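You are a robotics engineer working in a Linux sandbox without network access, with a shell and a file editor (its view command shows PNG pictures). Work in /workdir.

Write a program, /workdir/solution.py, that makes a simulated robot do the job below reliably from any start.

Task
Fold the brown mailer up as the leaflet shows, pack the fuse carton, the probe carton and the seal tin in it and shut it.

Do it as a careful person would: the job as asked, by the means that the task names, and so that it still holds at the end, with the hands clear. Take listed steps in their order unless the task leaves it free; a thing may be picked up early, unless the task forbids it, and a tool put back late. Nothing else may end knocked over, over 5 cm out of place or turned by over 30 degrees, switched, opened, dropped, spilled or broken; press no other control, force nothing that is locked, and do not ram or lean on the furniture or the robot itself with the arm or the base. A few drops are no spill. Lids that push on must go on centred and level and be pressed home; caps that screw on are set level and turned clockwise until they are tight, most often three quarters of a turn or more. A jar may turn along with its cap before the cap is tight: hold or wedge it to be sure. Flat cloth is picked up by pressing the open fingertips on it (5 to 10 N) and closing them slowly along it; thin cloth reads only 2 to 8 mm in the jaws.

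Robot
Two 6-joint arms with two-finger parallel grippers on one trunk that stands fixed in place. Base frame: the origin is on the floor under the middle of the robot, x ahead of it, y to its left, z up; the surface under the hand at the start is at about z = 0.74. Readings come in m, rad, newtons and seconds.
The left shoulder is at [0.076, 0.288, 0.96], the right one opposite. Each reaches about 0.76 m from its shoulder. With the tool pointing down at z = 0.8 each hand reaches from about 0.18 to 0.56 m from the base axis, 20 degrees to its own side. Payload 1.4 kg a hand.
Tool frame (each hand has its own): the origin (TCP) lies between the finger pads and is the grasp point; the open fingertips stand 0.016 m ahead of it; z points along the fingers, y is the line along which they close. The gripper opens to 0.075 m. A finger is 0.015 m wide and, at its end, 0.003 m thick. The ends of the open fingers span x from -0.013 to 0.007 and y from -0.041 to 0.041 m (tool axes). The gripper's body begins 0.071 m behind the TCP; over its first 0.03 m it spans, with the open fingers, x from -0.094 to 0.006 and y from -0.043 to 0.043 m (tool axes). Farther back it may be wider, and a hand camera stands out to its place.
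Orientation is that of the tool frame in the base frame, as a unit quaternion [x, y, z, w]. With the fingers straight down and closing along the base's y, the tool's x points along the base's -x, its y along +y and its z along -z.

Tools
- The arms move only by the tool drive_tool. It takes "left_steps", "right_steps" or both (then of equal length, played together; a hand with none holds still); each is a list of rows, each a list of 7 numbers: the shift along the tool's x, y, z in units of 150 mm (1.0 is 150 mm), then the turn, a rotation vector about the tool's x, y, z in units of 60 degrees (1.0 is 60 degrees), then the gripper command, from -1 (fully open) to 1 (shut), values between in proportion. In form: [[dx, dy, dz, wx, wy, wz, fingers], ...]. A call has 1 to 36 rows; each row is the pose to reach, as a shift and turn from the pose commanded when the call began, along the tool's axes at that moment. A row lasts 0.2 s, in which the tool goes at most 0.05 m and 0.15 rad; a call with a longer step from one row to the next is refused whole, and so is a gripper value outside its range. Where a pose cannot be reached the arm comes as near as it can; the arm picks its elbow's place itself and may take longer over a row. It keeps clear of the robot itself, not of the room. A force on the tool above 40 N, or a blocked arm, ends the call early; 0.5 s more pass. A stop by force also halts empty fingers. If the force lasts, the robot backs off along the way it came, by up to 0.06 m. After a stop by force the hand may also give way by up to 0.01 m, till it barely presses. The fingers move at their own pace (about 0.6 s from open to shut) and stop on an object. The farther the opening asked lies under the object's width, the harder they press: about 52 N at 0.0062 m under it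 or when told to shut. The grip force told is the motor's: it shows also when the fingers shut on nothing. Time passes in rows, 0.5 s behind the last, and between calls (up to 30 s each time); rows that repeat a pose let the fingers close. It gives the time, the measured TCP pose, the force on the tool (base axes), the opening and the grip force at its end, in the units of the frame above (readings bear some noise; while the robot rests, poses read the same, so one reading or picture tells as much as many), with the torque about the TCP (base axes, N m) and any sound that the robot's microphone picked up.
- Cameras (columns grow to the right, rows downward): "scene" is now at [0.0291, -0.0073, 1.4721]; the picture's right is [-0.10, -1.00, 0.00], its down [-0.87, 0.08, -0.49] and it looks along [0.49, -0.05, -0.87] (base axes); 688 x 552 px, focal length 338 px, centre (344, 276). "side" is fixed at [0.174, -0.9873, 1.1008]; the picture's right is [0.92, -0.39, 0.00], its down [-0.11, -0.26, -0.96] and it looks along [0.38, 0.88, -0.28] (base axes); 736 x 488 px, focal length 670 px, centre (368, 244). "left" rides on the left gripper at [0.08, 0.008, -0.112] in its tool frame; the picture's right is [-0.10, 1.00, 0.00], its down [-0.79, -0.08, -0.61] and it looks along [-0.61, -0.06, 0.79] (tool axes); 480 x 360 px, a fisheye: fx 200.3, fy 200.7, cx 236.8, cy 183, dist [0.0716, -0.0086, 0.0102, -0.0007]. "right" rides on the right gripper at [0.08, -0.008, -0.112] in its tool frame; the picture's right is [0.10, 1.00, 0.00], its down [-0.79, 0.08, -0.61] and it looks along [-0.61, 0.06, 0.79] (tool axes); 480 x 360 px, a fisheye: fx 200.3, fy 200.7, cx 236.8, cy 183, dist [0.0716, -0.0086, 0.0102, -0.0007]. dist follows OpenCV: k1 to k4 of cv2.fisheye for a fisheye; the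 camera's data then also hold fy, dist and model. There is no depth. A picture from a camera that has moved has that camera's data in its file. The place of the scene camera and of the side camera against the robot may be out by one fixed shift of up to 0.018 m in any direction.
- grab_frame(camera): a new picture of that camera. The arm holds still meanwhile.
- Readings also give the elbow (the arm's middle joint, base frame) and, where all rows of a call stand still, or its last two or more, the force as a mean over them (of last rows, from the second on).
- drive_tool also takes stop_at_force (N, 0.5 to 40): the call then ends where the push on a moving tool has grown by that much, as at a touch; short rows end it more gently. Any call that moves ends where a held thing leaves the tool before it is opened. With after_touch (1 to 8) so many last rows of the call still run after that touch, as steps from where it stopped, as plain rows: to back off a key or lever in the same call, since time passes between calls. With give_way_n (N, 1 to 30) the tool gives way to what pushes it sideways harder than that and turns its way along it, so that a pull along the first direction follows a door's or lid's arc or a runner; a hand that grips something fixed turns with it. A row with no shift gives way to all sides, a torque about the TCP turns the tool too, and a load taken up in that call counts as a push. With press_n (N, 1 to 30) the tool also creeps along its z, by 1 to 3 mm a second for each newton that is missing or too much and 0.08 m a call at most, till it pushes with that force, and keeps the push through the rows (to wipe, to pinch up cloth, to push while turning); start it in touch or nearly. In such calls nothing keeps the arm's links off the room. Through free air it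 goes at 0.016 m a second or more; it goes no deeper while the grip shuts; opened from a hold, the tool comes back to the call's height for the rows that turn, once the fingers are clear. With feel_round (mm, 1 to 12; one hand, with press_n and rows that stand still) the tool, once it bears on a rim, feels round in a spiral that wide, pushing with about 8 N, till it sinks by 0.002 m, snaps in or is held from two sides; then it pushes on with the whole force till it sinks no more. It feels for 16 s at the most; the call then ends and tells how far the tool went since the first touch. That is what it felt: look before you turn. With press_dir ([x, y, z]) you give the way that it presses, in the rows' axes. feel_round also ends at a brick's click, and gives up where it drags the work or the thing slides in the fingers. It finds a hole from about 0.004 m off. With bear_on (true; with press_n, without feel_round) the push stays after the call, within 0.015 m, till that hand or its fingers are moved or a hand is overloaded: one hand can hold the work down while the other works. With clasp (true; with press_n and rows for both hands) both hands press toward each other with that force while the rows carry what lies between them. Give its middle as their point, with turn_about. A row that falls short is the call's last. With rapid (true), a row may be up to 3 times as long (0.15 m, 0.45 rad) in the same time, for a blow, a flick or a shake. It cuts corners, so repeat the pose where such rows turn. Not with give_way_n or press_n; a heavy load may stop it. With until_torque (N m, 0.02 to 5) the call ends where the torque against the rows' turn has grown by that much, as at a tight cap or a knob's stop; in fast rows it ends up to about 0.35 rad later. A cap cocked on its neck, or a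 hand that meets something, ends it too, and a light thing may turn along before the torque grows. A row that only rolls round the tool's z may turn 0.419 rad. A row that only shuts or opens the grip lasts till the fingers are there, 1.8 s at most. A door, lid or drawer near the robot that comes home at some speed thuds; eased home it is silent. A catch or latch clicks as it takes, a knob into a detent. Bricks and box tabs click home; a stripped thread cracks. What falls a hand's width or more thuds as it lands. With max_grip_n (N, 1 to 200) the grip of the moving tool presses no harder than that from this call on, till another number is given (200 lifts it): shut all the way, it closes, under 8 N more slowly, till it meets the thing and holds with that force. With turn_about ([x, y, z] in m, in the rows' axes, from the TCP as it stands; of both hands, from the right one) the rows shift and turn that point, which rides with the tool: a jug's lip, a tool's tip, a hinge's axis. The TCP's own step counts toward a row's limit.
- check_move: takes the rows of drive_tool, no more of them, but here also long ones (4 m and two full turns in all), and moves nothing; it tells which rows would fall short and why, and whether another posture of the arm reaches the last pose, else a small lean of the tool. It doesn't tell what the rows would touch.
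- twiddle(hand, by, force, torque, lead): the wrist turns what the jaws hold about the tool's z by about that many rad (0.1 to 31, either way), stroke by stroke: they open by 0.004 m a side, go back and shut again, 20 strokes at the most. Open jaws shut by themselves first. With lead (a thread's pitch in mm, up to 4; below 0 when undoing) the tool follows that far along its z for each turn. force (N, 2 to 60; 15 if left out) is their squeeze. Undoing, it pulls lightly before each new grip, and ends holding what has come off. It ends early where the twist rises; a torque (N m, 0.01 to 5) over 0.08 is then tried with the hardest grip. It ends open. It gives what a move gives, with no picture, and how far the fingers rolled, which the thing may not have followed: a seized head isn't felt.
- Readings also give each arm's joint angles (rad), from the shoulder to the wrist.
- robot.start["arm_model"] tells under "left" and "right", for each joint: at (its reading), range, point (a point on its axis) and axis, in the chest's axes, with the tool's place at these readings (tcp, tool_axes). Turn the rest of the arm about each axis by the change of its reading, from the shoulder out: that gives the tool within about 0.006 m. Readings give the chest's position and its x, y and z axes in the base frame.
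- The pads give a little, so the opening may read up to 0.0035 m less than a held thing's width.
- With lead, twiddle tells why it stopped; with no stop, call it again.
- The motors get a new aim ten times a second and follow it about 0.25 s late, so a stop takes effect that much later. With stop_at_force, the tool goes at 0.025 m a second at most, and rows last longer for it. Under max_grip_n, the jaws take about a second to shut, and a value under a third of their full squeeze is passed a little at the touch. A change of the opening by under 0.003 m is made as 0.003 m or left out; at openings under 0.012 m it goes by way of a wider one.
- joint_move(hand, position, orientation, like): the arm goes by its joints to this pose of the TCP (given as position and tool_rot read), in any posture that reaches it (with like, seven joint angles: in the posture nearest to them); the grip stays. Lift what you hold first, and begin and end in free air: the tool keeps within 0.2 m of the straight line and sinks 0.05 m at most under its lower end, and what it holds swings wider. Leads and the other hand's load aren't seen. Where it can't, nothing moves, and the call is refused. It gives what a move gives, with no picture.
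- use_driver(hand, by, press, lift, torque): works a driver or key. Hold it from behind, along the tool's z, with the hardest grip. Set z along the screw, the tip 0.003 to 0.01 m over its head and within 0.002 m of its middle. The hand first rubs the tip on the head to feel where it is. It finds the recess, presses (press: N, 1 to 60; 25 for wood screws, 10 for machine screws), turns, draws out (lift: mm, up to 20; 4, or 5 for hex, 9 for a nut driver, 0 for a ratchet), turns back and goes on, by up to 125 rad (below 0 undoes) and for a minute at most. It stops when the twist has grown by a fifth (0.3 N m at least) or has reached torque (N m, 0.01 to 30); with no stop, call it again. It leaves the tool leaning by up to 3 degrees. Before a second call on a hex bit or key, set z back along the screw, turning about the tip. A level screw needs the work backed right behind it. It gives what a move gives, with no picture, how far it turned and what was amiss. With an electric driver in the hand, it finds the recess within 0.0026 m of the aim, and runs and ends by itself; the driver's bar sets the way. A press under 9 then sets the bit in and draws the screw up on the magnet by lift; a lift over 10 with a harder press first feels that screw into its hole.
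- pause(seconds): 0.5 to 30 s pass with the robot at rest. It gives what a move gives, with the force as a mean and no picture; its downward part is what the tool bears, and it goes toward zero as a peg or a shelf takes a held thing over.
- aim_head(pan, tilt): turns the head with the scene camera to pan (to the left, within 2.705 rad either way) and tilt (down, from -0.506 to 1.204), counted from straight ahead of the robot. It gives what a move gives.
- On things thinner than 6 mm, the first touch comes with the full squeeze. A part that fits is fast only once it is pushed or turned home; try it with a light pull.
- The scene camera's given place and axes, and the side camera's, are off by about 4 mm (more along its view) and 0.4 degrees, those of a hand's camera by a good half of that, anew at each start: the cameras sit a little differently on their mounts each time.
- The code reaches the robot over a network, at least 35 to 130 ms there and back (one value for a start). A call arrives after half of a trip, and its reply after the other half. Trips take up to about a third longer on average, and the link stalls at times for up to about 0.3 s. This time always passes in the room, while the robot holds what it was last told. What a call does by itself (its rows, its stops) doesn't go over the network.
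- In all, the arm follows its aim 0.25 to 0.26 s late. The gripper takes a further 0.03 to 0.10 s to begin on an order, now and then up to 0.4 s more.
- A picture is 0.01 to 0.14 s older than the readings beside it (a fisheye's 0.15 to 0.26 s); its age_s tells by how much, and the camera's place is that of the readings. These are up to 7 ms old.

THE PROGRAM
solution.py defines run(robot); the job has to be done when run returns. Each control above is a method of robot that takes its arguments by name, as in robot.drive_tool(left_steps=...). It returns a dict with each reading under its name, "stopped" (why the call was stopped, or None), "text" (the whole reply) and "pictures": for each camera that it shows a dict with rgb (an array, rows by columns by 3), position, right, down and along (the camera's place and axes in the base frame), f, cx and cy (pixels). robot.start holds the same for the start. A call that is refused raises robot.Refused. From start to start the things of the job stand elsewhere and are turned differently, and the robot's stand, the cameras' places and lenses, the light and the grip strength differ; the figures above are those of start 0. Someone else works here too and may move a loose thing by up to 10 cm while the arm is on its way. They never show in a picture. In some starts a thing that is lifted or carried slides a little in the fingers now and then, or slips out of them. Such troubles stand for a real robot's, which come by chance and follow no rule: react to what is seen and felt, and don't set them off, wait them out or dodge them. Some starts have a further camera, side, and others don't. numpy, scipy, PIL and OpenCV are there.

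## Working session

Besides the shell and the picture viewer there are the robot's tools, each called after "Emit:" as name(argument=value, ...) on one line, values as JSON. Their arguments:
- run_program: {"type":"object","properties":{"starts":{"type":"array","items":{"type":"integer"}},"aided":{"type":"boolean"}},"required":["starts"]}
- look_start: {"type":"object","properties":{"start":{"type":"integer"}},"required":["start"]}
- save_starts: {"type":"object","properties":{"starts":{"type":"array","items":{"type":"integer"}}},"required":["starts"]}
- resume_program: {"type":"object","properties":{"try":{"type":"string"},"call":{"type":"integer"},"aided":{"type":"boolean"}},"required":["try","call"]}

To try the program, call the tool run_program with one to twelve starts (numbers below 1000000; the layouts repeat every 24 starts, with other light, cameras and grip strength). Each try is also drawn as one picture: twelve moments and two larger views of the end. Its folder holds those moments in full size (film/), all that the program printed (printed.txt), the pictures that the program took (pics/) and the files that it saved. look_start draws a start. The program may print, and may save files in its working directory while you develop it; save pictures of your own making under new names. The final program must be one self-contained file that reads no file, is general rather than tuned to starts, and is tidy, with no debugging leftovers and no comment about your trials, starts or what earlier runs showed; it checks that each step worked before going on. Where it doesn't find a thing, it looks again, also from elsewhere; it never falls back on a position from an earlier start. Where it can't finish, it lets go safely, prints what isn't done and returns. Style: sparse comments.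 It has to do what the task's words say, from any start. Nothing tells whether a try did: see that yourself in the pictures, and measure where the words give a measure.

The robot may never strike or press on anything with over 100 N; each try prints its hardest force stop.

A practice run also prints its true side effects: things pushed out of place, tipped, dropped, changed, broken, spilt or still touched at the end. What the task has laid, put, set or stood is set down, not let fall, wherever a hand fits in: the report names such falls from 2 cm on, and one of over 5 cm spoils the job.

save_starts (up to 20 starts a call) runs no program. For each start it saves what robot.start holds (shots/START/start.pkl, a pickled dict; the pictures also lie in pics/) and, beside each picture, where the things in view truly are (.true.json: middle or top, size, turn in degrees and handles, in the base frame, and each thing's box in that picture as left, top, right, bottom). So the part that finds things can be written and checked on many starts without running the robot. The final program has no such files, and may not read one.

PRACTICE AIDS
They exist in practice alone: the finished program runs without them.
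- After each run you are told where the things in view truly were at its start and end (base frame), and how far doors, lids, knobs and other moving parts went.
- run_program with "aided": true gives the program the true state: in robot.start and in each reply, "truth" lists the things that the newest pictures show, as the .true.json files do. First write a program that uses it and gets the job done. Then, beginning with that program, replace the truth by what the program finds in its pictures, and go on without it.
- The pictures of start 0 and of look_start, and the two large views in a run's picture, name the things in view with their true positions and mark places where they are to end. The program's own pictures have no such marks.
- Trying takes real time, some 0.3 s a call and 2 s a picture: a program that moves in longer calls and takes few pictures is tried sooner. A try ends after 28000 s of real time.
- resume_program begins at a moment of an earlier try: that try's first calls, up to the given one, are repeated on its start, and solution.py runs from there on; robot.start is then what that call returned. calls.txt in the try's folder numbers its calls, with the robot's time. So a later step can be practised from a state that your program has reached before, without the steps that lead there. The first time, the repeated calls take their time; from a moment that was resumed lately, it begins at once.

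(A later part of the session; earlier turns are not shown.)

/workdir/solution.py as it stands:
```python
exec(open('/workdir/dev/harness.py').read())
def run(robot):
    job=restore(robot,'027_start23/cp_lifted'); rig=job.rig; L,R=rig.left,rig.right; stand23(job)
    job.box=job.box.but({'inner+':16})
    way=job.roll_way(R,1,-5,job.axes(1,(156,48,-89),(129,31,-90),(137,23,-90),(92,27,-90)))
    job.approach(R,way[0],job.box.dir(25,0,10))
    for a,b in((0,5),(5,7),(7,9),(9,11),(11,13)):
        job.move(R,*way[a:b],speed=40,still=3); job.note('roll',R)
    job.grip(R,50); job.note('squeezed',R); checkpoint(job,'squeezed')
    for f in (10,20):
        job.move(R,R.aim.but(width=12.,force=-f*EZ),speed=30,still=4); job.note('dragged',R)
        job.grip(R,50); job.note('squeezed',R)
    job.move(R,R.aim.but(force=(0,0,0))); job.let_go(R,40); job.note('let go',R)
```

```bash
cd /workdir/dev; cat src/g_bench.py src/h_fold.py harness.py
```

```text
def pointing(heading, tilt, camera):
    """Tool axes: fingers leaning from straight down toward heading by tilt, camera toward the given side."""
    return axes(unit(heading) * sind(tilt) - EZ * cosd(tilt), camera)


def fingertip(place, R, toward, width=0.0, force=(0, 0, 0)):
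    """The aim that touches a place with the corner of the fingertips that leads toward a direction."""
    local = R.T @ toward
    point = vec(-2.5 + 8.5 * np.tanh(6 * local[0]), (width / 2 + 3) * np.tanh(6 * local[1]), 16)
    return aim_at(place, R, width, point, force)


def between(keys, count):
    spots = np.linspace(0, len(keys) - 1, count)
    legs = np.minimum(spots.astype(int), max(len(keys) - 2, 0))
    keys = [pose(R=R) for R in list(keys) + [keys[-1]]]
    return [blend(keys[i], keys[i + 1], t - i)[:3, :3] for i, t in zip(legs, spots)]


def swing(start, goal, pivot=(0, 0, 0), turn=None):
    """Poses on the bench from start to goal along which the pivot goes straight."""
    turn = wrap(yaw_of(goal) - yaw_of(start)) if turn is None else turn
    a, b = apply(start, pivot), apply(goal, pivot)
    turns = [rot(EZ, yaw_of(start) + t * turn) for t in np.linspace(0, 1, 13)]
    return [pose(place - R @ vec(*pivot), R) for place, R in zip(np.linspace(a, b, 13), turns)]


class Bench:
    """The robot at its bench, with what it knows of the things there."""

    def __init__(self, robot):
        self.robot = robot
        self.rig = Rig(robot)
        self.eyes = Eyes(self.rig)
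        self.box, self.near_edge = None, 0.0
        self.fixtures = np.zeros((0, 4))
        self.rng = np.random.default_rng(0)

    def obstacles(self):
        return np.vstack([self.fixtures, card_balls(self.box)])

    def around(self, arm, *boxes, touched=()):
        """All that stands up from the bench and is in an arm's way."""
        partner = self.rig.other(arm).shape().balls() + (0, 0, 0, 8)
        return np.vstack([self.fixtures, partner] + [card_balls(box, touched, False) for box in boxes or [self.box]])

    def move(self, arm, *way, speed=60.0, **options):
        return self.rig.move({arm: way}, speed, **options)

    def travel(self, arm, goal, margin=15.0):
        self.rig.travel(arm, goal, self.obstacles(), margin)

    def approach(self, arm, aim, back):
        self.travel(arm, aim.but(force=(0, 0, 0)).shifted(back))
        self.move(arm, aim.but(force=(0, 0, 0)).shifted(3 * unit(back)), speed=50)

    def withdraw(self, arm, by=None):
        aim = arm.aim.but(force=(0, 0, 0))
        self.move(arm, aim, aim.shifted(-35 * aim.T[:3, 2] if by is None else by), speed=80)

    def park(self, arm):
        self.travel(arm, Aim(pose((260, arm.side * 440, 1000), axes(-EZ, -EX)), arm.aim.width))

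    def room(self, arm, aim, things):
        """How far an aim keeps from joint limits (a degree counts as 3 mm), furniture and things."""
        q = arm.chain.ik(aim.T)
        if q is None or arm.chain.slack(q) < 0 or apply(aim.T, TIP)[2] < BENCH - 2:
            return -100.0
        shape = Shape(arm.chain, q, aim.width)
        return min(3 * arm.chain.slack(q), shape.from_furniture(tips=False), shape.from_balls(things))

    def stroke(self, arm, stations, keys, want=13.0, freedom=(1, 1, 1)):
        """Aims through the stations, each a way to place the hand and the things around it then.

        The hand turns through the key axes, which are bent as far as it takes to get room."""
        def aims(bends):
            turned = [R @ expm(np.radians(b)) for R, b in zip(keys, bends)]
            return [place(R) for (place, _), R in zip(stations, between(turned, len(stations)))]

        def score(bends, bar):
            cost, least = 0.12 * np.linalg.norm(bends), want
            for aim, (_, things) in zip(aims(bends), stations):
                least = min(least, self.room(arm, aim, things))
                if least - cost <= bar:
                    break
            return least - cost, least

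        rng, bends = np.random.default_rng(1), np.zeros((len(keys), 3))
        best, least = score(bends, -np.inf)
        for size in np.geomspace(20, 3, 200):
            if least >= want:
                break
            trial = bends + size * vec(*freedom) * rng.standard_normal(bends.shape) * (rng.random((len(keys), 1)) < 0.7)
            result = score(trial, best)
            if result[0] > best:
                (best, least), bends = result, trial
        self.last_room = least, np.linalg.norm(bends)
        if least < -10:
            raise Failed(f"the {arm.name} hand has no room")
        return aims(bends)

    def teaching_view(self, arm):
        """The hand's pose above the blank whose picture tells most about the arm."""
        k = 12 * HANDS.index(arm.name)
        cov = self.eyes.cov[k:k + 12, k:k + 12]
        things = np.vstack([self.obstacles(), self.rig.other(arm).shape().balls() + (0, 0, 0, 30)])
        rim = np.vstack([apply(F, RIMS[name][1]) for name, F in self.box.frames().items()])
        best = (0, None)
        for _ in range(400):
            place = self.box.at(0, 50, 0) + self.rng.uniform((-150, -200, 70), (120, 200, 170))
            R = pointing(rot(EZ, self.rng.uniform(0, 360)) @ EX, self.rng.uniform(0, 60), self.rng.standard_normal(3))
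            aim = Aim(pose(place, R), OPEN)
            sight = apply(inv(aim.T @ arm.mount), rim)
            shown = np.mean((np.abs(sight[:, 0]) < 1.4 * sight[:, 2]) & (np.abs(sight[:, 1] + 0.3 * sight[:, 2]) < 0.8 * sight[:, 2]))
            if shown < 0.55 or arm.side * place[1] < -60 or self.room(arm, aim, things) < 40:
                continue
            q = arm.chain.ik(aim.T)
            camera = aim.T[:3, :3] @ arm.mount[:3, :3]
            A = np.hstack([arm.chain.jacobian(q, arm.mount[:3, 3])[1], block_diag(camera, camera)])
            A /= vec(1.5, 1.5, 1.5, 0.005, 0.005, 0.005)[:, None]
            gain = np.linalg.slogdet(np.eye(6) + A @ cov @ A.T)[1] * (0.5 + shown)
            best = max(best, (gain, aim), key=lambda pair: pair[0])
        return best[1]

    def calibrate(self, rounds=6):
        for _ in range(rounds):
            names = ["scene"]
            for arm in self.rig.arms.values():
                view = self.teaching_view(arm)
                if view is not None:
                    self.travel(arm, view, 30)
                    names.append(arm.name)
            self.box = self.eyes.learn([self.eyes.picture(name) for name in names], self.box) or self.box

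    def look(self, *names, shift=8.0, loose=None, lift=0.05, scan=None):
        """Updates the mailer from new pictures; scan gives creases that may be anywhere in a range."""
        self.pics = pics = [self.eyes.picture(name) for name in names or ["scene"]]
        scan = scan or {}
        loose = dict.fromkeys(scan, 4) | (loose or {})

        def fitted(box, slid, reach):
            for pic in pics:
                self.eyes.place(pic)
            return fit_mailer(pics, box, slid, loose, lift, reach)

        def scanned(box):
            for crease, (low, high) in scan.items():
                options = sorted(np.arange(low, high + 1, 3.0), key=lambda a: abs(a - box.angles[crease]))
                box = min((box.but({crease: a}) for a in options), key=partial(mismatch, pics))
            return box

        def tried(box, slid, reach):
            box = fitted(scanned(fitted(box, slid, reach)), shift, (7, 5, 3, 3, 2))
            box.mismatch = mismatch(pics, box)
            return box

        found = [tried(scanned(self.box), shift, (10, 7, 5))]
        if found[0].match < 0.9:
            found += [tried(box, 25, (28, 20, 14, 10, 7, 5)) for box in (self.box, found[0])]
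        self.box = min(found, key=lambda box: box.mismatch)
        return self.box

    def dragging(self, arm, places, lean, camera):
        """Aims for a fingertip that goes through places, pointing away from its arm's foot."""
        outward = [unit((place - arm.chain.points[0]) * (1, 1, 0)) for place in places]
        return [fingertip(place, pointing(out, lean, rot(EZ, camera) @ -out), -EZ) for place, out in zip(places, outward)]

    def slide(self, poses, arms):
        """Takes the mailer through poses under pressed fingertips: one can shift it, two can also turn it."""
        boxes = [self.box.but(T=T) for T in poses]
        samples = [boxes[i] for i in np.linspace(0, len(boxes) - 1, 4).round().astype(int)]
        standing = [np.vstack([self.fixtures, card_balls(box, lying=False)]) for box in samples]
        spots = [p for name, p in PRESS_SPOTS if all(abs(self.box.angles[k]) < 3 for k in lineage(name))
                 and min(box.at(*p)[0] for box in samples) > self.near_edge + 25]

        def grips(arm):
            found = []
            for i in self.rng.permutation(len(spots))[:60]:
                for lean, camera in self.rng.permutation([(a, b) for a in (20, 35, 50) for b in (-80, 0, 80)]):
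                    aims = self.dragging(arm, [box.at(*spots[i]) for box in samples], lean, camera)
                    if all(self.room(arm, aim, things) > 20 for aim, things in zip(aims, standing)):
                        found.append((spots[i], lean, camera, aims))
                        break
            return found

        def merit(choice):
            spread = np.linalg.norm(choice[0][0] - choice[-1][0])
            return min(spread, 220) - 0.4 * sum(np.linalg.norm(grip[0]) for grip in choice)

        def apart(choice):
            shapes = [[Shape(arm.chain, arm.chain.ik(aim.T), 0) for aim in grip[3]] for arm, grip in zip(arms, choice)]
            return all(a.from_balls(b.balls(1)) > 35 for a, b in zip(*shapes))

        choices = sorted(product(*map(grips, arms)), key=merit, reverse=True)
        choice = next((c for c in choices[:400] if len(c) == 1 or apart(c)), None)
        if choice is None:
            raise Failed("no place on the blank suits the fingers")
        ways = {}
        for arm, (spot, lean, camera, _) in zip(arms, choice):
            places = np.array([box.at(*spot) for box in boxes])
            aims = self.dragging(arm, places, lean, camera)
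            pull = np.gradient(places, axis=0)
            pull /= np.linalg.norm(pull, axis=1, keepdims=True) + 1
            ways[arm] = [aim.but(force=8 * (0.45 * way - EZ)) for aim, way in zip(aims, pull)]
            self.approach(arm, aims[0], 30 * EZ)
        self.rig.move({arm: [way[0].but(force=-8 * EZ)] for arm, way in ways.items()}, speed=30)
        self.rig.move(ways, speed=70)
        for arm in arms:
            self.note("slid", arm)
        self.rig.move({arm: [arm.aim.shifted((arm.aim.spot() - arm.spot()) * (1, 1, 0))] for arm in arms}, speed=40)
        for arm in arms:
            self.note("slid on", arm)
        self.box = boxes[-1]
        ends = {arm: arm.aim.shifted((arm.spot() - arm.aim.spot()) * (1, 1, 0)).but(force=(0, 0, 0)) for arm in arms}
        self.rig.move({arm: [end, end.shifted(40 * EZ)] for arm, end in ends.items()}, speed=80)


LIMIT = 140.0


def finger(place, R, inward, width, toward, force=(0, 0, 0)):
    """The aim that puts the inner edge of the open gripper's outer fingertip at a place."""
    corner = -2.5 + 8.5 * np.tanh(6 * R[:, 0] @ toward)
    return aim_at(place, R, width, (corner, -np.sign(R[:, 1] @ inward) * width / 2, 16), force)


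class Folder(Bench):
    """The ways of holding, lifting and folding the card.

    A stance gives the hand's heading, its lean from the vertical and the side of its camera, in the mailer's
    frame; mirror is -1 where the mailer's left and right are to be swapped."""

    def axes(self, mirror, *stances):
        def way(angle):
            return self.box.dir(mirror * cosd(angle), sind(angle))

        return [pointing(way(heading), lean, way(camera)) for heading, lean, camera in stances]

    def hold(self, arm, x, y, keys, force, *shapes):
        """Presses the card onto the bench at a place, clear of the shapes that the mailer is to take."""
        place = self.box.at(x, y, 2 * HALF)
        aim, = self.stroke(arm, [(lambda R: fingertip(place, R, -EZ), self.around(arm, *shapes))], keys, want=5)
        self.approach(arm, aim, 30 * unit(EZ - aim.T[:3, 2]))
        self.move(arm, aim, aim.but(force=-force * EZ), speed=40)

    def brace(self, arm, push):
        """Lets the other hand, if it holds the card down, lean against a push that this one is to make."""
        holder = self.rig.other(arm)
        if holder.aim.force[2] < -5:
            self.move(holder, holder.aim.but(force=holder.aim.force * EZ - 0.4 * push * (1, 1, 0)))

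    def pry(self, arm, panel, edge, angles, push, keys):
        """Lifts a lying panel by friction: a fingertip bears on its edge and takes it up until its creases give."""
        flat = self.box
        inward = -flat.dir(*PANELS[panel][2])
        stations = []
        for t in np.linspace(0, 1, 7) ** 1.3:
            box = flat.but({k: flat.angles[k] + t * (a - flat.angles[k]) for k, a in angles.items()})
            F = box.frames()[panel]
            force = push * (-F[:3, :3] @ vec(*PANELS[panel][2], 0) + 0.25 * min(1, 2.5 * t) * F[:3, 2])
            stations.append((partial(finger, apply(F, (*edge, 0.5)), inward=inward, width=30, toward=-EZ, force=force),
                             self.around(arm, box, touched=[name for k in angles for name in offspring(k)])))
        way = self.stroke(arm, stations, keys, freedom=(0.3, 0.3, 0.3))
        first = way[0].but(force=-3 * EZ)
        self.approach(arm, first.shifted(-7 * inward), 25 * EZ)
        self.move(arm, first.shifted(-7 * inward), speed=20)
        self.brace(arm, push * inward)
        self.move(arm, first.shifted(4 * inward), first.shifted(4 * inward).but(force=4.5 * inward - 3 * EZ), speed=20)
        self.note("pry in", arm)
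        miss = arm.spot() - first.spot()
        if miss @ inward < 9:
            way = [aim.shifted(miss) for aim in way]
            self.move(arm, way[0].but(force=way[0].force - 2 * EZ), *way[1:], speed=40)
            self.note("pry up", arm)
        off = arm.aim.but(force=(0, 0, 0))
        self.move(arm, off, off.shifted(-12 * unit(arm.aim.force) + 4 * EZ), speed=50)
        self.brace(arm, np.zeros(3))
        self.box = flat.but({k: max(flat.angles[k], 0.5 * (a - 18)) for k, a in angles.items()})

    def resistance(self, box, crease, panel, spot):
        """The push on a panel that keeps its crease folded as in box."""
        point, axis = crease_line(crease)
        frames = box.frames()
        normal, F = frames[panel][:3, 2], frames[crease]
        lever = cross(apply(frames[panel], (*spot, 0)) - apply(F, point), normal) @ (F[:3, :3] @ axis)
        strain = np.clip((box.angles[crease] - self.box.angles[crease]) / 28, 0, 1)
        return strain * (0.45 + 0.011 * box.angles[crease]) * crease_length(crease) / max(lever, 40) * normal

    def sweep_way(self, arm, crease, panel, spot, angles, keys, bent=None):
        """Aims for the shut fingertips that push a panel round its crease through the given angles."""
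        stations = []
        for a in angles:
            box = self.box.but({crease: a} | (bent or {}))
            F, force = box.frames()[panel], self.resistance(box, crease, panel, spot)
            stations.append((partial(fingertip, apply(F, (*spot, 0)), toward=F[:3, 2], force=force),
                             self.around(arm, box, touched=offspring(crease))))
        return self.stroke(arm, stations, keys)

    def crease(self, arm, crease, panel, spot, keys, dwell, end=LIMIT, bent=None, drag=0.0):
        """Folds a panel as far as it goes and keeps it there, so that it springs back to about upright."""
        angles = np.linspace(self.box.angles[crease] - 6, end, 12)
        way = self.sweep_way(arm, crease, panel, spot, angles, keys, bent)
        way = [aim.but(force=aim.force - drag * np.linalg.norm(aim.force) * EZ) for aim in way]
        out = unit(way[0].spot() - way[1].spot()) - way[0].T[:3, 2]
        self.approach(arm, way[0], 22 * unit(out * (1, 1, 0) + max(out[2], 0) * EZ))
        self.fold_along(arm, way, angles, crease, dwell)

    def fold_along(self, arm, way, angles, crease, dwell):
        if np.linalg.norm(way[-1].force) > 4:
            self.brace(arm, way[-4].force)
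        self.move(arm, *way, way[-1].but(force=1.2 * way[-1].force), speed=60)
        self.note("creased", arm)
        for seconds in np.diff(np.r_[np.arange(0, dwell, 30), dwell]):
            self.rig.take(self.robot.pause(seconds=float(seconds)))
        rest = 0.6 * angles[-1] - 8 + 0.9 * np.sqrt(dwell)
        back = [aim.but(force=aim.force * max(a - rest, 0) / (angles[-1] - rest))
                for aim, a in zip(way, angles) if a > rest - 22]
        self.move(arm, *back[::-1], speed=80)
        self.box = self.box.but({crease: rest})
        self.withdraw(arm)

    def get_under(self, arm, crease, panel, spot, angles, keys, bent=None):
        """Slips the open gripper's outer finger under a raised edge; gives the aims that take it round a crease."""
        inward, stations = -self.box.dir(*PANELS[panel][2]), []
        for a in angles:
            share = min(1, (a - angles[0]) / 25)
            box = self.box.but({crease: a} | {k: self.box.angles[k] * (1 - share) + b * share for k, b in (bent or {}).items()})
            F = box.frames()[panel]
            place, force = apply(F, (*spot, 0 if stations else -10)), self.resistance(box, crease, panel, spot)
            place[2] = max(place[2], BENCH + 4)
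            stations.append((partial(finger, place, inward=inward, width=36, toward=F[:3, 2] - EZ, force=force),
                             self.around(arm, box, touched=offspring(crease))))
        way = self.stroke(arm, stations, keys, freedom=(0.5, 0.5, 0.5))
        outside = way[0].shifted(-26 * inward + 2 * EZ)
        self.approach(arm, outside, 25 * EZ - 10 * inward)
        self.move(arm, outside, way[0], speed=30)
        self.note("under", arm)
        return way

    def right_wall(self, arm, m, wall, keys):
        """Takes an ear in the jaws and draws its wall upright by it."""
        ear, side = wall + "_ear" + SIDE[m], 1 if wall == "back" else -1
        stations = []
        for a in np.linspace(self.box.angles[wall], 94, 4):
            box = self.box.but({wall: a, ear: 90})
            force = -side * box.dir(0, 0.08 * max(a - 70, 0))
            stations.append((partial(aim_at, box.on(ear, m * 128, side * 108, HALF), width=0.0, point=(-3, 0, 8), force=force),
                             self.around(arm, box, touched=[ear, "front_ear" + SIDE[m], "back_ear" + SIDE[m]])))
        way = self.stroke(arm, stations, keys, 8, (0.5, 0.5, 0.1))
        self.approach(arm, way[0].but(width=36.0), 35 * EZ)
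        self.grip(arm, 15)
        self.move(arm, *way[1:], speed=25, still=3)
        self.note("righted", arm)
        self.box = self.box.but({wall: 81, ear: 88})
        self.move(arm, arm.aim.but(force=(0, 0, 0)), still=0)
        self.let_go(arm, 30.0)
        self.withdraw(arm, 45 * EZ)

    def roll_way(self, arm, m, y, keys):
        """Aims with which the inner finger rolls a side's inner wall over the ears while the outer one backs the wall."""
        outer, top, inner = (name + SIDE[m] for name in ("outer", "top", "inner"))
        up, over = self.box.angles[outer], self.box.angles[top] + self.box.angles[inner]
        shapes = [(up - 9, over - 4)] + list(zip(np.linspace(up, 88, 4), np.linspace(over, 55, 4)))
        shapes += [(np.interp(fold, (105, 150), (87, 90)), fold) for fold in range(75, 181, 15)]

        def straddle(place, span, force, R):
            width = np.clip(span / abs(R[:, 1] @ self.box.dir(1, 0)), 0, OPEN)
            return finger(place, R, self.box.dir(m, 0), width, -EZ, force)

        stations = []
        for rise, fold in shapes:
            first = np.interp(fold, (0, 25, 110, 180), (0, 5, 80, 90))
            box = self.box.but({outer: rise, top: first, inner: fold - first})
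            F, lever = box.frames()[inner], np.interp(fold, (105, 180), (18, 36))
            place = apply(F, (m * (INNER_X + lever), y, np.interp(fold, (60, 90), (-3, 0))))
            span = FLOOR_X + np.interp(fold, (60, 90, 150), (90, 18, 2)) - (place - box.at(0, 0)) @ box.dir(m, 0)
            force = np.interp(rise - up, (0, 30), (0, 1)) * np.interp(fold, (25, 55, 110, 150), (2.5, 4, 5.5, 5)) * F[:3, 2]
            force = force if fold < 90 else force * EZ
            ears = {name + SIDE[m]: max(rise, box.angles[name + SIDE[m]]) for name in ("front_ear", "back_ear")}
            stations.append((partial(straddle, place, span, force),
                             self.around(arm, box.but(ears), touched=offspring(outer) + list(ears))))
        return self.stroke(arm, stations, keys, freedom=(0.5, 0.5, 0.2))

    def grip(self, arm, force):
        self.rig.move({arm: [arm.aim.but(width=0.0)]}, speed=50, still=6, max_grip_n=force)

    def let_go(self, arm, width):
        self.rig.move({arm: [arm.aim.but(width=width)]}, speed=50, still=2, max_grip_n=200)

    def lead_by_tuck(self, arm, goal):
        """Takes the upright tuck flap in the jaws and slides the mailer to a pose by it."""
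        m = arm.side
        hand = pose((-m * 62, 292, HALF), axes(vec(m * sind(57), -cosd(57), 0), vec(-m * cosd(57), -sind(57), 0)))
        boxes = [self.box.but(T=T) for T in swing(self.box.T, goal)]
        way = [Aim(box.frames()["tuck"] @ hand, 0.0) for box in boxes]
        self.approach(arm, way[0].but(width=50.0), -55 * way[0].T[:3, 2])
        self.grip(arm, 20)
        self.move(arm, *way[1:], speed=90)
        self.box = boxes[-1]
        self.let_go(arm, 50.0)
        self.withdraw(arm, -55 * arm.aim.T[:3, 2])

    def note(self, *words):
        pass
# development harness: exec'd by solution.py during experiments
import builtins
exec(open('/workdir/dev/env.py').read())
_out=open('out.txt','w')
def log(*a): builtins.print(*a,file=_out,flush=True)
class Proxy:
    def __init__(s,robot,n=0): s._r=robot; s.start=robot.start; s.n=n; s.Refused=robot.Refused; s.rec=[]; s.truth=robot.start.get('truth'); s.t=robot.start.get('time_s',0)
    def __getattr__(s,k):
        f=getattr(s._r,k)
        def call(**a):
            r=f(**a); s.n+=1; s.t=r.get('time_s',s.t)
            if r.get('truth'): s.truth=r['truth']
            s.rec.append((s.n,k,a,r))
            if k in('drive_tool','pause'):
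                for l in r['text'].split('\n'):
                    if not any(w in l for w in('_position','_rot','_force:','_torque','_width','_joint','_elbow','chest','head pan','time_s','joints allow','mean force','mean torque','stops so far')): log(f'   ![{s.n}]',l[:220])
            return r
        return call
    def save(s): pickle.dump((s.start,s.rec),open('log.pkl','wb'))
import signal,threading
def watchdog(seconds):
    def bark():
        import faulthandler
        log('WATCHDOG'); faulthandler.dump_traceback(file=_out); os._exit(3)
    t=threading.Timer(seconds,bark); t.daemon=True; t.start()
watchdog(float(os.environ.get('DOG',1200)))
def checkpoint(job,name,**extra):
    r=job.robot; job.robot=job.rig.robot=None; pics=job.__dict__.pop('pics',None)
    pickle.dump((r.n,dump_state(job),extra),open(f'cp_{name}.pkl','wb')); job.robot=job.rig.robot=r; job.pics=pics; log(f'== checkpoint {name} call {r.n} t={r.t:.0f}')
def dump_state(o):
    if type(o).__name__ in('Bench','Folder','Job','Rig','Eyes','Arm','Aim','Mailer','Chain','Item'): return ('OBJ',type(o).__name__,{k:dump_state(v) for k,v in vars(o).items() if k not in('rig','left','right','reply') or type(o).__name__ in('Bench','Folder','Job')})
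    if isinstance(o,dict): return {k:dump_state(v) for k,v in o.items()}
    if isinstance(o,list): return [dump_state(v) for v in o]
    return o
def load_state(o):
    if isinstance(o,tuple) and len(o)==3 and isinstance(o[0],str) and o[0]=='OBJ':
        c=globals().get('Job',Folder) if o[1] in('Bench','Folder','Job') else globals()[o[1]];x=c.__new__(c);x.__dict__.update({k:load_state(v) for k,v in o[2].items()});return x
    if isinstance(o,dict): return {k:load_state(v) for k,v in o.items()}
    if isinstance(o,list): return [load_state(v) for v in o]
    return o
def restore(robot,path):
    n,state,extra=pickle.load(open('/workdir/runs/'+path+'.pkl','rb'));job=load_state(state)
    job.robot=job.rig.robot=Proxy(robot,n);job.eyes.rig=job.rig;job.rig.left,job.rig.right=job.rig.arms.values();job.extra=extra;job.__dict__.setdefault('near_edge',200.);return job
def tell(job,tag='',cam='scene',grab=True):
    if grab: job.robot.grab_frame(camera=cam)
    T={t['name']:t for t in job.robot.truth};b=T.get('brown mailer',{})
    log(f'[{job.robot.n}]',tag,'box',[round(1000*v) for v in b.get('centre',[])],b.get('yaw'),b.get('tilt'),' '.join(f"{SHORT[k[13:]]}={t['now']:.0f}" for k,t in T.items() if 'now' in t and abs(t['now'])>.6))
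    return {SHORT[k[13:]]:t['now'] for k,t in T.items() if 'now' in t}
def say(job,arm,tag=''):
    B=inv(job.box.T);R=B[:3,:3]
    log(f'[{job.robot.n}]',tag,arm.name[0],'at',apply(B,arm.spot()),'off',R@(arm.spot()-arm.aim.spot()),'push',R@arm.push(),'felt',-R@arm.felt[:3],'w %.1f'%arm.width)
def _note(job,tag,arm=None,cam=None):
    if arm: say(job,arm,tag); say(job,job.rig.other(arm),'   ')
    tell(job,tag,cam or (arm.name if arm else 'scene'))
Folder.note=_note
_stroke=Bench.stroke
def stance_of(job,R,mirror=1):
    z,x=job.box.T[:3,:3].T@R[:,2],job.box.T[:3,:3].T@R[:,0];c=x-z*x[2]/z[2]
    return tuple(int(round(v)) for v in(np.degrees(np.arctan2(z[1],mirror*z[0])),np.degrees(np.arccos(-z[2])),np.degrees(np.arctan2(c[1],mirror*c[0]))))
def _logged_stroke(job,arm,stations,keys,*a,**k):
    try: return _stroke(job,arm,stations,keys,*a,**k)
    finally:
        if job.last_room[1]>0:
            log('   stroke',arm.name,'room %.0f bend %.0f'%job.last_room,[stance_of(job,R) for R in keys])
            if os.environ.get('SEARCH'): search(job,arm,stations,keys)
def search(job,arm,stations,keys):
    rng=np.random.default_rng(0);idx=np.linspace(0,len(stations)-1,len(keys)).round().astype(int);found=[]
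    def rooms(ks): return [job.room(arm,p(R),th) for (p,th),R in zip(stations,between(ks,len(stations)))]
    log('      nominal',np.array(rooms(keys)))
    for i,R0 in zip(idx,keys):
        c=[]
        for _ in range(1500):
            R=job.axes(1,(rng.uniform(-180,180),75*rng.random()**.7,rng.uniform(-180,180)))[0];r=job.room(arm,stations[i][0](R),stations[i][1])
            c.append((min(r,16)-.03*gap(pose(R=R),pose(R=R0))[1],round(r),stance_of(job,R)))
        log('      key',i,[x[1:] for x in sorted(c,reverse=True)[:4]])
Bench.stroke=_logged_stroke
def compare(job,tag=''):
    T={t['name']:t for t in job.robot.truth};tr={SHORT[k[13:]]:t['now'] for k,t in T.items() if 'now' in t};b=job.box
    log(f'[{job.robot.n}] fit {tag} m={b.match:.2f} n={sum(b.seen.values()):.0f}',b.T[:3,3],'%.1f'%yaw_of(b.T),'| true',[round(1000*v) for v in T.get('brown mailer',{}).get('centre',[])],T.get('brown mailer',{}).get('yaw'),' '.join(f'{k}={b.angles[k]:.0f}~{b.doubt[k]:.0f}({tr.get(k,np.nan):.0f})' for k in b.doubt))
    for p in job.pics: cv2.imwrite(f'fit_{job.robot.n}_{p.name}.png',overlay(p,b,2 if p.name!='scene' else 2)[...,::-1])
_look=Bench.look
def _logged_look(job,*a,**k):
    b=_look(job,*a,**k)
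    if job.robot.truth: compare(job)
    return b
Bench.look=_logged_look

def stand23(job):
    u,v=vec(cosd(-109),sind(-109),0),vec(.946*sind(25),-.326*sind(25),cosd(25))
    job.fixtures=balls([vec(652,-291,873)+a*u+b*v for a in np.linspace(-205,205,15) for b in np.linspace(-140,140,10)],18)
```

Emit:
resume_program(try="027_start23", call=226, aided=true)

```text
start 23: the program ran to its end; ended at 579 s after 25 calls; force stops 0; side effects: spares box is still touched; spares box right side is still touched; picture: runs/028_start23/film.png
truly, at the start (base frame, m): brown mailer middle [0.431, 0.051, 0.741], turned 2.0 degrees; fuse carton middle [0.232, 0.382, 0.748], turned 14.0 degrees; brown mailer inside top [0.431, 0.055, 0.743], turned 2.0 degrees; probe carton middle [0.26, 0.316, 0.75], turned -177.0 degrees; seal tin middle [0.248, -0.416, 0.748], turned -86.0 degrees; brown mailer left front ear middle [0.311, -0.047, 0.741], turned to -0.0 degrees (shut 90.0, open 0.0); brown mailer left lid wing middle [0.313, 0.237, 0.741], turned to 0.0 degrees (shut 90.0, open 0.0); brown mailer left back ear middle [0.305, 0.141, 0.741], turned to 0.0 degrees (shut 90.0, open 0.0); brown mailer left wall top middle [0.261, 0.046, 0.741], turned to 0.0 degrees (shut 90.0, open 0.0); brown mailer left inner wall middle [0.224, 0.045, 0.741], turned to 0.0 degrees (shut 90.0, open 0.0); brown mailer left outer wall middle [0.298, 0.047, 0.741], turned to 0.0 degrees (shut 90.0, open 0.0); brown mailer lid middle [0.425, 0.24, 0.741], turned to -0.0 degrees (shut 90.0, open 0.0); brown mailer front wall middle [0.433, -0.045, 0.741], turned to 0.0 degrees (shut 90.0, open 0.0); brown mailer back wall middle [0.428, 0.146, 0.741], turned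 to -0.0 degrees (shut 90.0, open 0.0); brown mailer tuck flap middle [0.423, 0.33, 0.741], turned to -0.0 degrees (shut 90.0, open 0.0); brown mailer right lid wing middle [0.538, 0.244, 0.741], turned to 0.0 degrees (shut 90.0, open 0.0)
truly, at the end (base frame, m): brown mailer middle [0.447, -0.004, 0.741], turned -91.0 degrees; fuse carton middle [0.232, 0.382, 0.748], turned 14.0 degrees; brown mailer inside top [0.451, -0.004, 0.743], turned -91.0 degrees; probe carton middle [0.26, 0.316, 0.75], turned -177.0 degrees; seal tin middle [0.248, -0.416, 0.748], turned -86.0 degrees; brown mailer right outer wall middle [0.445, -0.088, 0.772], turned to 115.4 degrees (shut 90.0, open 0.0); brown mailer right wall top middle [0.446, -0.071, 0.806], turned to 1.4 degrees (shut 90.0, open 0.0); brown mailer right inner wall middle [0.446, -0.047, 0.833], turned to 16.2 degrees (shut 90.0, open 0.0); brown mailer right front ear middle [0.37, -0.081, 0.778], turned to 128.0 degrees (shut 90.0, open 0.0); brown mailer right back ear middle [0.525, -0.085, 0.777], turned to 122.1 degrees (shut 90.0, open 0.0); brown mailer front wall middle [0.358, -0.003, 0.761], turned to 35.6 degrees (shut 90.0, open 0.0); brown mailer back wall middle [0.538, -0.005, 0.757], turned to 27.5 degrees (shut 90.0, open 0.0); brown mailer left front ear middle [0.376, 0.088, 0.783], turned to 98.0 degrees (shut 90.0, open 0.0); brown mailer left outer wall middle [0.449, 0.129, 0.742], turned to 0.0 degrees (shut 90.0, open 0.0); brown mailer left back ear middle [0.526, 0.093, 0.781], turned to 82.6 degrees (shut 90.0, open 0.0); brown mailer left wall top middle [0.449, 0.166, 0.742], turned to -0.0 degrees (shut 90.0, open 0.0)
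truly, parts that move: brown mailer left front ear turns from 90 (shut) to 0 (open) degrees: -0 at the start, -0 to 98 on the way, 98 at the end; brown mailer left lid wing turns from 90 (shut) to 0 (open) degrees: 0 at the start, 0 to 0 on the way, 0 at the end; brown mailer left back ear turns from 90 (shut) to 0 (open) degrees: 0 at the start, 0 to 82.6 on the way, 82.6 at the end; brown mailer left wall top turns from 90 (shut) to 0 (open) degrees: 0 at the start, 0 to 0 on the way, -0 at the end; brown mailer left inner wall turns from 90 (shut) to 0 (open) degrees: 0 at the start, 0 to 0 on the way, -0 at the end; brown mailer left outer wall turns from 90 (shut) to 0 (open) degrees: 0 at the start, 0 to 0 on the way, 0 at the end; brown mailer lid turns from 90 (shut) to 0 (open) degrees: -0 at the start, -0 to 0.9 on the way, 0.9 at the end; brown mailer front wall turns from 90 (shut) to 0 (open) degrees: 0 at the start, 0 to 83.2 on the way, 35.6 at the end
```

```bash
cd /workdir; cat runs/028_start23/out.txt | grep -v "\]     l at"
```

```text
   stroke right room 13 bend 30 [(156, 48, -89), (129, 31, -90), (137, 23, -90), (92, 27, -90)]
[229] roll r at [ 93.2 -11.   76.8] off [  7.5  -6.  -13. ] push [-3.5  0.2 -1.6] felt [-3.1 -1.2 -0.8] w 72.6
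[230] roll box [446, -4, 741] -91.0 0 top+=4 outer+=93 front_ear+=108 inner+=16 front=81 front_ear-=98 back=75 back_ear+=100 back_ear-=83
[231] roll r at [89.3 -9.1 73.4] off [11.1 -4.1 -1.9] push [-4.6  2.6 -9.7] felt [-4.5  3.6 -8.8] w 42.2
[232] roll box [446, -4, 741] -91.0 0 top+=4 outer+=98 inner+=16 front_ear+=136 front=77 back=73 front_ear-=98 back_ear+=123 back_ear-=83
[233] roll r at [81.6 -8.1 72.5] off [ 7.3 -3.1 10.6] push [ -3.6   2.2 -11.3] felt [ -4.4   3.4 -11.1] w 37.2
[234] roll box [446, -4, 741] -91.0 0 top+=5 inner+=16 outer+=105 front_ear+=149 back=68 front=70 front_ear-=98 back_ear-=83 back_ear+=146
[235] roll r at [75.4 -8.  72.1] off [-0.5 -3.  26.2] push [ -3.3   4.7 -15. ] felt [ -3.6   5.7 -15.6] w 24.2
[236] roll box [446, -4, 741] -91.0 0 top+=7 inner+=16 outer+=109 front_ear+=150 back=64 front=64 front_ear-=98 back_ear-=83 back_ear+=149
[237] roll r at [75.4 -6.7 72.1] off [-14.7  -1.7  38.6] push [ -0.5   6.6 -15.5] felt [ -1.4   7.6 -15.9] w 10.0
[238] roll box [446, -4, 741] -91.0 0 top+=4 inner+=16 outer+=111 front_ear+=152 back=60 front=61 front_ear-=98 back_ear-=83 back_ear+=150
[239] squeezed r at [67.7 -5.2 71.4] off [-22.4  -0.2  37.9] push [  0.2   6.6 -15.1] felt [  0.9   6.2 -15.1] w 0.0
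[240] squeezed box [447, -4, 741] -91.0 0 top+=2 inner+=16 outer+=112 front_ear+=151 back=57 front=58 front_ear-=98 back_ear+=147 back_ear-=83
== checkpoint squeezed call 240 t=566
[241] dragged r at [63.2 -5.2 67. ] off [-26.9  -0.2  33.5] push [  0.5   6.2 -22.7] felt [  1.    6.  -23.8] w 12.2
[242] dragged box [447, -4, 741] -91.0 0 top+=8 inner+=16 outer+=122 front_ear+=161 back=48 front=49 front_ear-=98 back_ear-=83 back_ear+=159
[243] squeezed r at [50.6 -3.9 63.6] off [-39.5   1.1  30.1] push [  2.2   5.5 -20.1] felt [  2.5   5.5 -21. ] w 0.0
[244] squeezed box [447, -4, 741] -91.0 0 top+=8 inner+=16 outer+=127 front_ear+=157 back=39 front=40 front_ear-=98 back_ear-=83 back_ear+=155
[245] dragged r at [54.6 -7.  54.2] off [-35.5  -2.   20.7] push [  1.9   4.5 -26.9] felt [  1.9   4.5 -28.3] w 12.4
[246] dragged box [447, -4, 741] -91.0 0 top+=11 inner+=9 outer+=132 front_ear+=149 back=29 front=30 front_ear-=98 back_ear+=147 back_ear-=83
[247] squeezed r at [49.1 -5.  49.5] off [-41.  -0.  16.] push [  3.1   3.3 -23.8] felt [  3.6   3.9 -25.9] w 0.0
[248] squeezed box [447, -4, 741] -91.0 0 top+=-2 inner+=12 outer+=136 front_ear+=142 back=20 front=16 back_ear+=144 front_ear-=98 back_ear-=83
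[250] let go r at [100.6  -6.   36.2] off [10.5 -1.   2.7] push [-1.9  0.8 -2.4] felt [-1.3  0.5 -1.3] w 39.8
[251] let go box [447, -4, 741] -91.0 0 outer+=115 top+=1 inner+=16 front_ear+=128 back_ear+=122 front=36 back=28 front_ear-=98 back_ear-=83
```

```bash
cd /workdir; cat runs/027_start23/out.txt | grep -v "\]     l at" | tail -32
```

```text
[202] after box [446, -4, 741] -91.0 0 front_ear+=91 front=82 front_ear-=98 back=76 back_ear-=83 back_ear+=83
[207] pry in r at [237.2  -1.8   0.2] off [ 1.  -1.8 -0.3] push [-4.8  1.1 -4.4] felt [-5.1  0.6 -3.5] w 29.8
[208] pry in box [446, -4, 741] -91.0 0 front=82 front_ear-=98 back=76 back_ear-=83 front_ear+=91 back_ear+=83
[209] pry up r at [213.6  -1.5  53.4] off [-0.4  0.3  1.5] push [-7.5  0.2 -7.1] felt [-6.7  0.2 -4.6] w 30.2
[210] pry up box [446, -4, 741] -91.0 0 inner+=38 top+=13 front=82 front_ear-=98 back=76 back_ear-=83 back_ear+=83 front_ear+=91
[215] fit  m=0.97 n=318 [441.9  -1.7 740. ] -90.1 | true [446, -4, 741] -91.0 inner+=13~1(14) outer+=1~1(nan) front=81~3(82) back=77~0(76)
== checkpoint pryside call 215 t=528
[218] under r at [223.9   0.1   4. ] off [ 0.5  0.1 -0.1] push [-0.2  0.3 -0.2] felt [-1.1 -0.5  1.2] w 35.6
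[219] under box [446, -4, 741] -91.0 0 inner+=14 top+=-1 front=82 front_ear-=98 back=76 back_ear-=83 front_ear+=91 back_ear+=83
[220] creased r at [ 72.5  -0.4 118.7] off [-1.5 -0.4  1.2] push [-0.8 -0.6 -0.4] felt [-1.4  1.1 -0.2] w 35.6
[221] creased box [446, -4, 741] -91.0 0 inner+=26 front=82 front_ear-=98 back=76 top+=7 back_ear-=83 outer+=88 front_ear+=91 back_ear+=89
[226] fit  m=0.96 n=407 [442.9  -1.4 740. ] -89.8 | true [446, -4, 741] -91.0 outer+=45~0(nan) inner+=23~1(16)
== checkpoint lifted call 226 t=549
[229] roll r at [54.4 -4.6 80.7] off [ 0.8  0.4 -1.6] push [-0.1  0.1 -1.8] felt [-1.6  2.3 -2.8] w 64.0
[230] roll box [446, -4, 741] -91.0 0 top+=26 inner+=55 outer+=91 front_ear+=98 back_ear+=94 front=82 front_ear-=98 back=75 back_ear-=83
[231] roll r at [55.3 -5.1 52.9] off [-0.2 -0.1 -2.2] push [ 0.4 -0.2 -1.7] felt [-0.2  0.3 -2.2] w 54.0
[232] roll box [446, -4, 741] -91.0 0 top+=26 inner+=96 outer+=89 front_ear+=95 back_ear+=89 front=82 front_ear-=98 back=75 back_ear-=83
== checkpoint half call 232 t=561
[233] roll r at [57.  -6.1 41.1] off [-3.3 -1.1 -1.7] push [ 1.  -0.2 -1.7] felt [ 0.6 -1.8 -2.1] w 45.2
[234] roll box [446, -4, 741] -91.0 0 inner+=110 outer+=89 top+=23 front_ear+=92 back_ear+=89 front=82 front_ear-=98 back=75 back_ear-=83
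[235] roll r at [65.  -6.5 37.4] off [-3.4 -1.5  3.5] push [ 0.1  0.9 -4.3] felt [-0.7  0.7 -4.6] w 36.0
[236] roll box [446, -4, 741] -91.0 0 inner+=114 outer+=90 top+=28 front_ear+=92 back_ear+=89 front=82 front_ear-=98 back=76 back_ear-=83
[237] roll r at [75.7 -5.9 35.1] off [-3.3 -0.9  5.9] push [ 0.1  1.1 -3.4] felt [ 0.4 -0.8 -1.4] w 27.0
[238] roll box [446, -4, 741] -91.0 0 inner+=118 outer+=90 top+=34 front_ear+=90 back_ear+=90 front=82 back=76 front_ear-=98 back_ear-=83
[239] roll r at [83.9 -5.9 33.1] off [-6.2 -0.9  5.6] push [ 0.5  1.2 -2.3] felt [ 1.2 -0.9 -1.5] w 20.0
[240] roll box [446, -4, 741] -91.0 0 inner+=119 outer+=90 top+=42 front_ear+=90 back_ear+=90 front=82 back=77 front_ear-=98 back_ear-=83
[241] squeezed r at [90.4 -5.7 32.6] off [ 0.3 -0.7  5.1] push [-0.7  1.2 -3.2] felt [ 0.4  0.7 -1.5] w 8.8
[242] squeezed box [446, -4, 741] -91.0 0 inner+=124 outer+=90 top+=53 front_ear+=90 back_ear+=90 back=79 front=82 front_ear-=98 back_ear-=83
[243] let go r at [81.8 -3.3 35.1] off [-8.3  1.7  7.6] push [ 0.8  0.6 -2.3] felt [ 0.8  0.4 -1.8] w 39.8
[244] let go box [447, -4, 741] -91.0 0 inner+=112 outer+=89 top+=34 front_ear+=90 back_ear+=89 back=80 front=82 front_ear-=98 back_ear-=83
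[247] end box [447, -4, 741] -91.0 0 back=79 front=82 front_ear-=98 back_ear-=83 front_ear+=90 back_ear+=83 lid=1 outer+=51 inner+=72
== checkpoint side1 call 247 t=578
```

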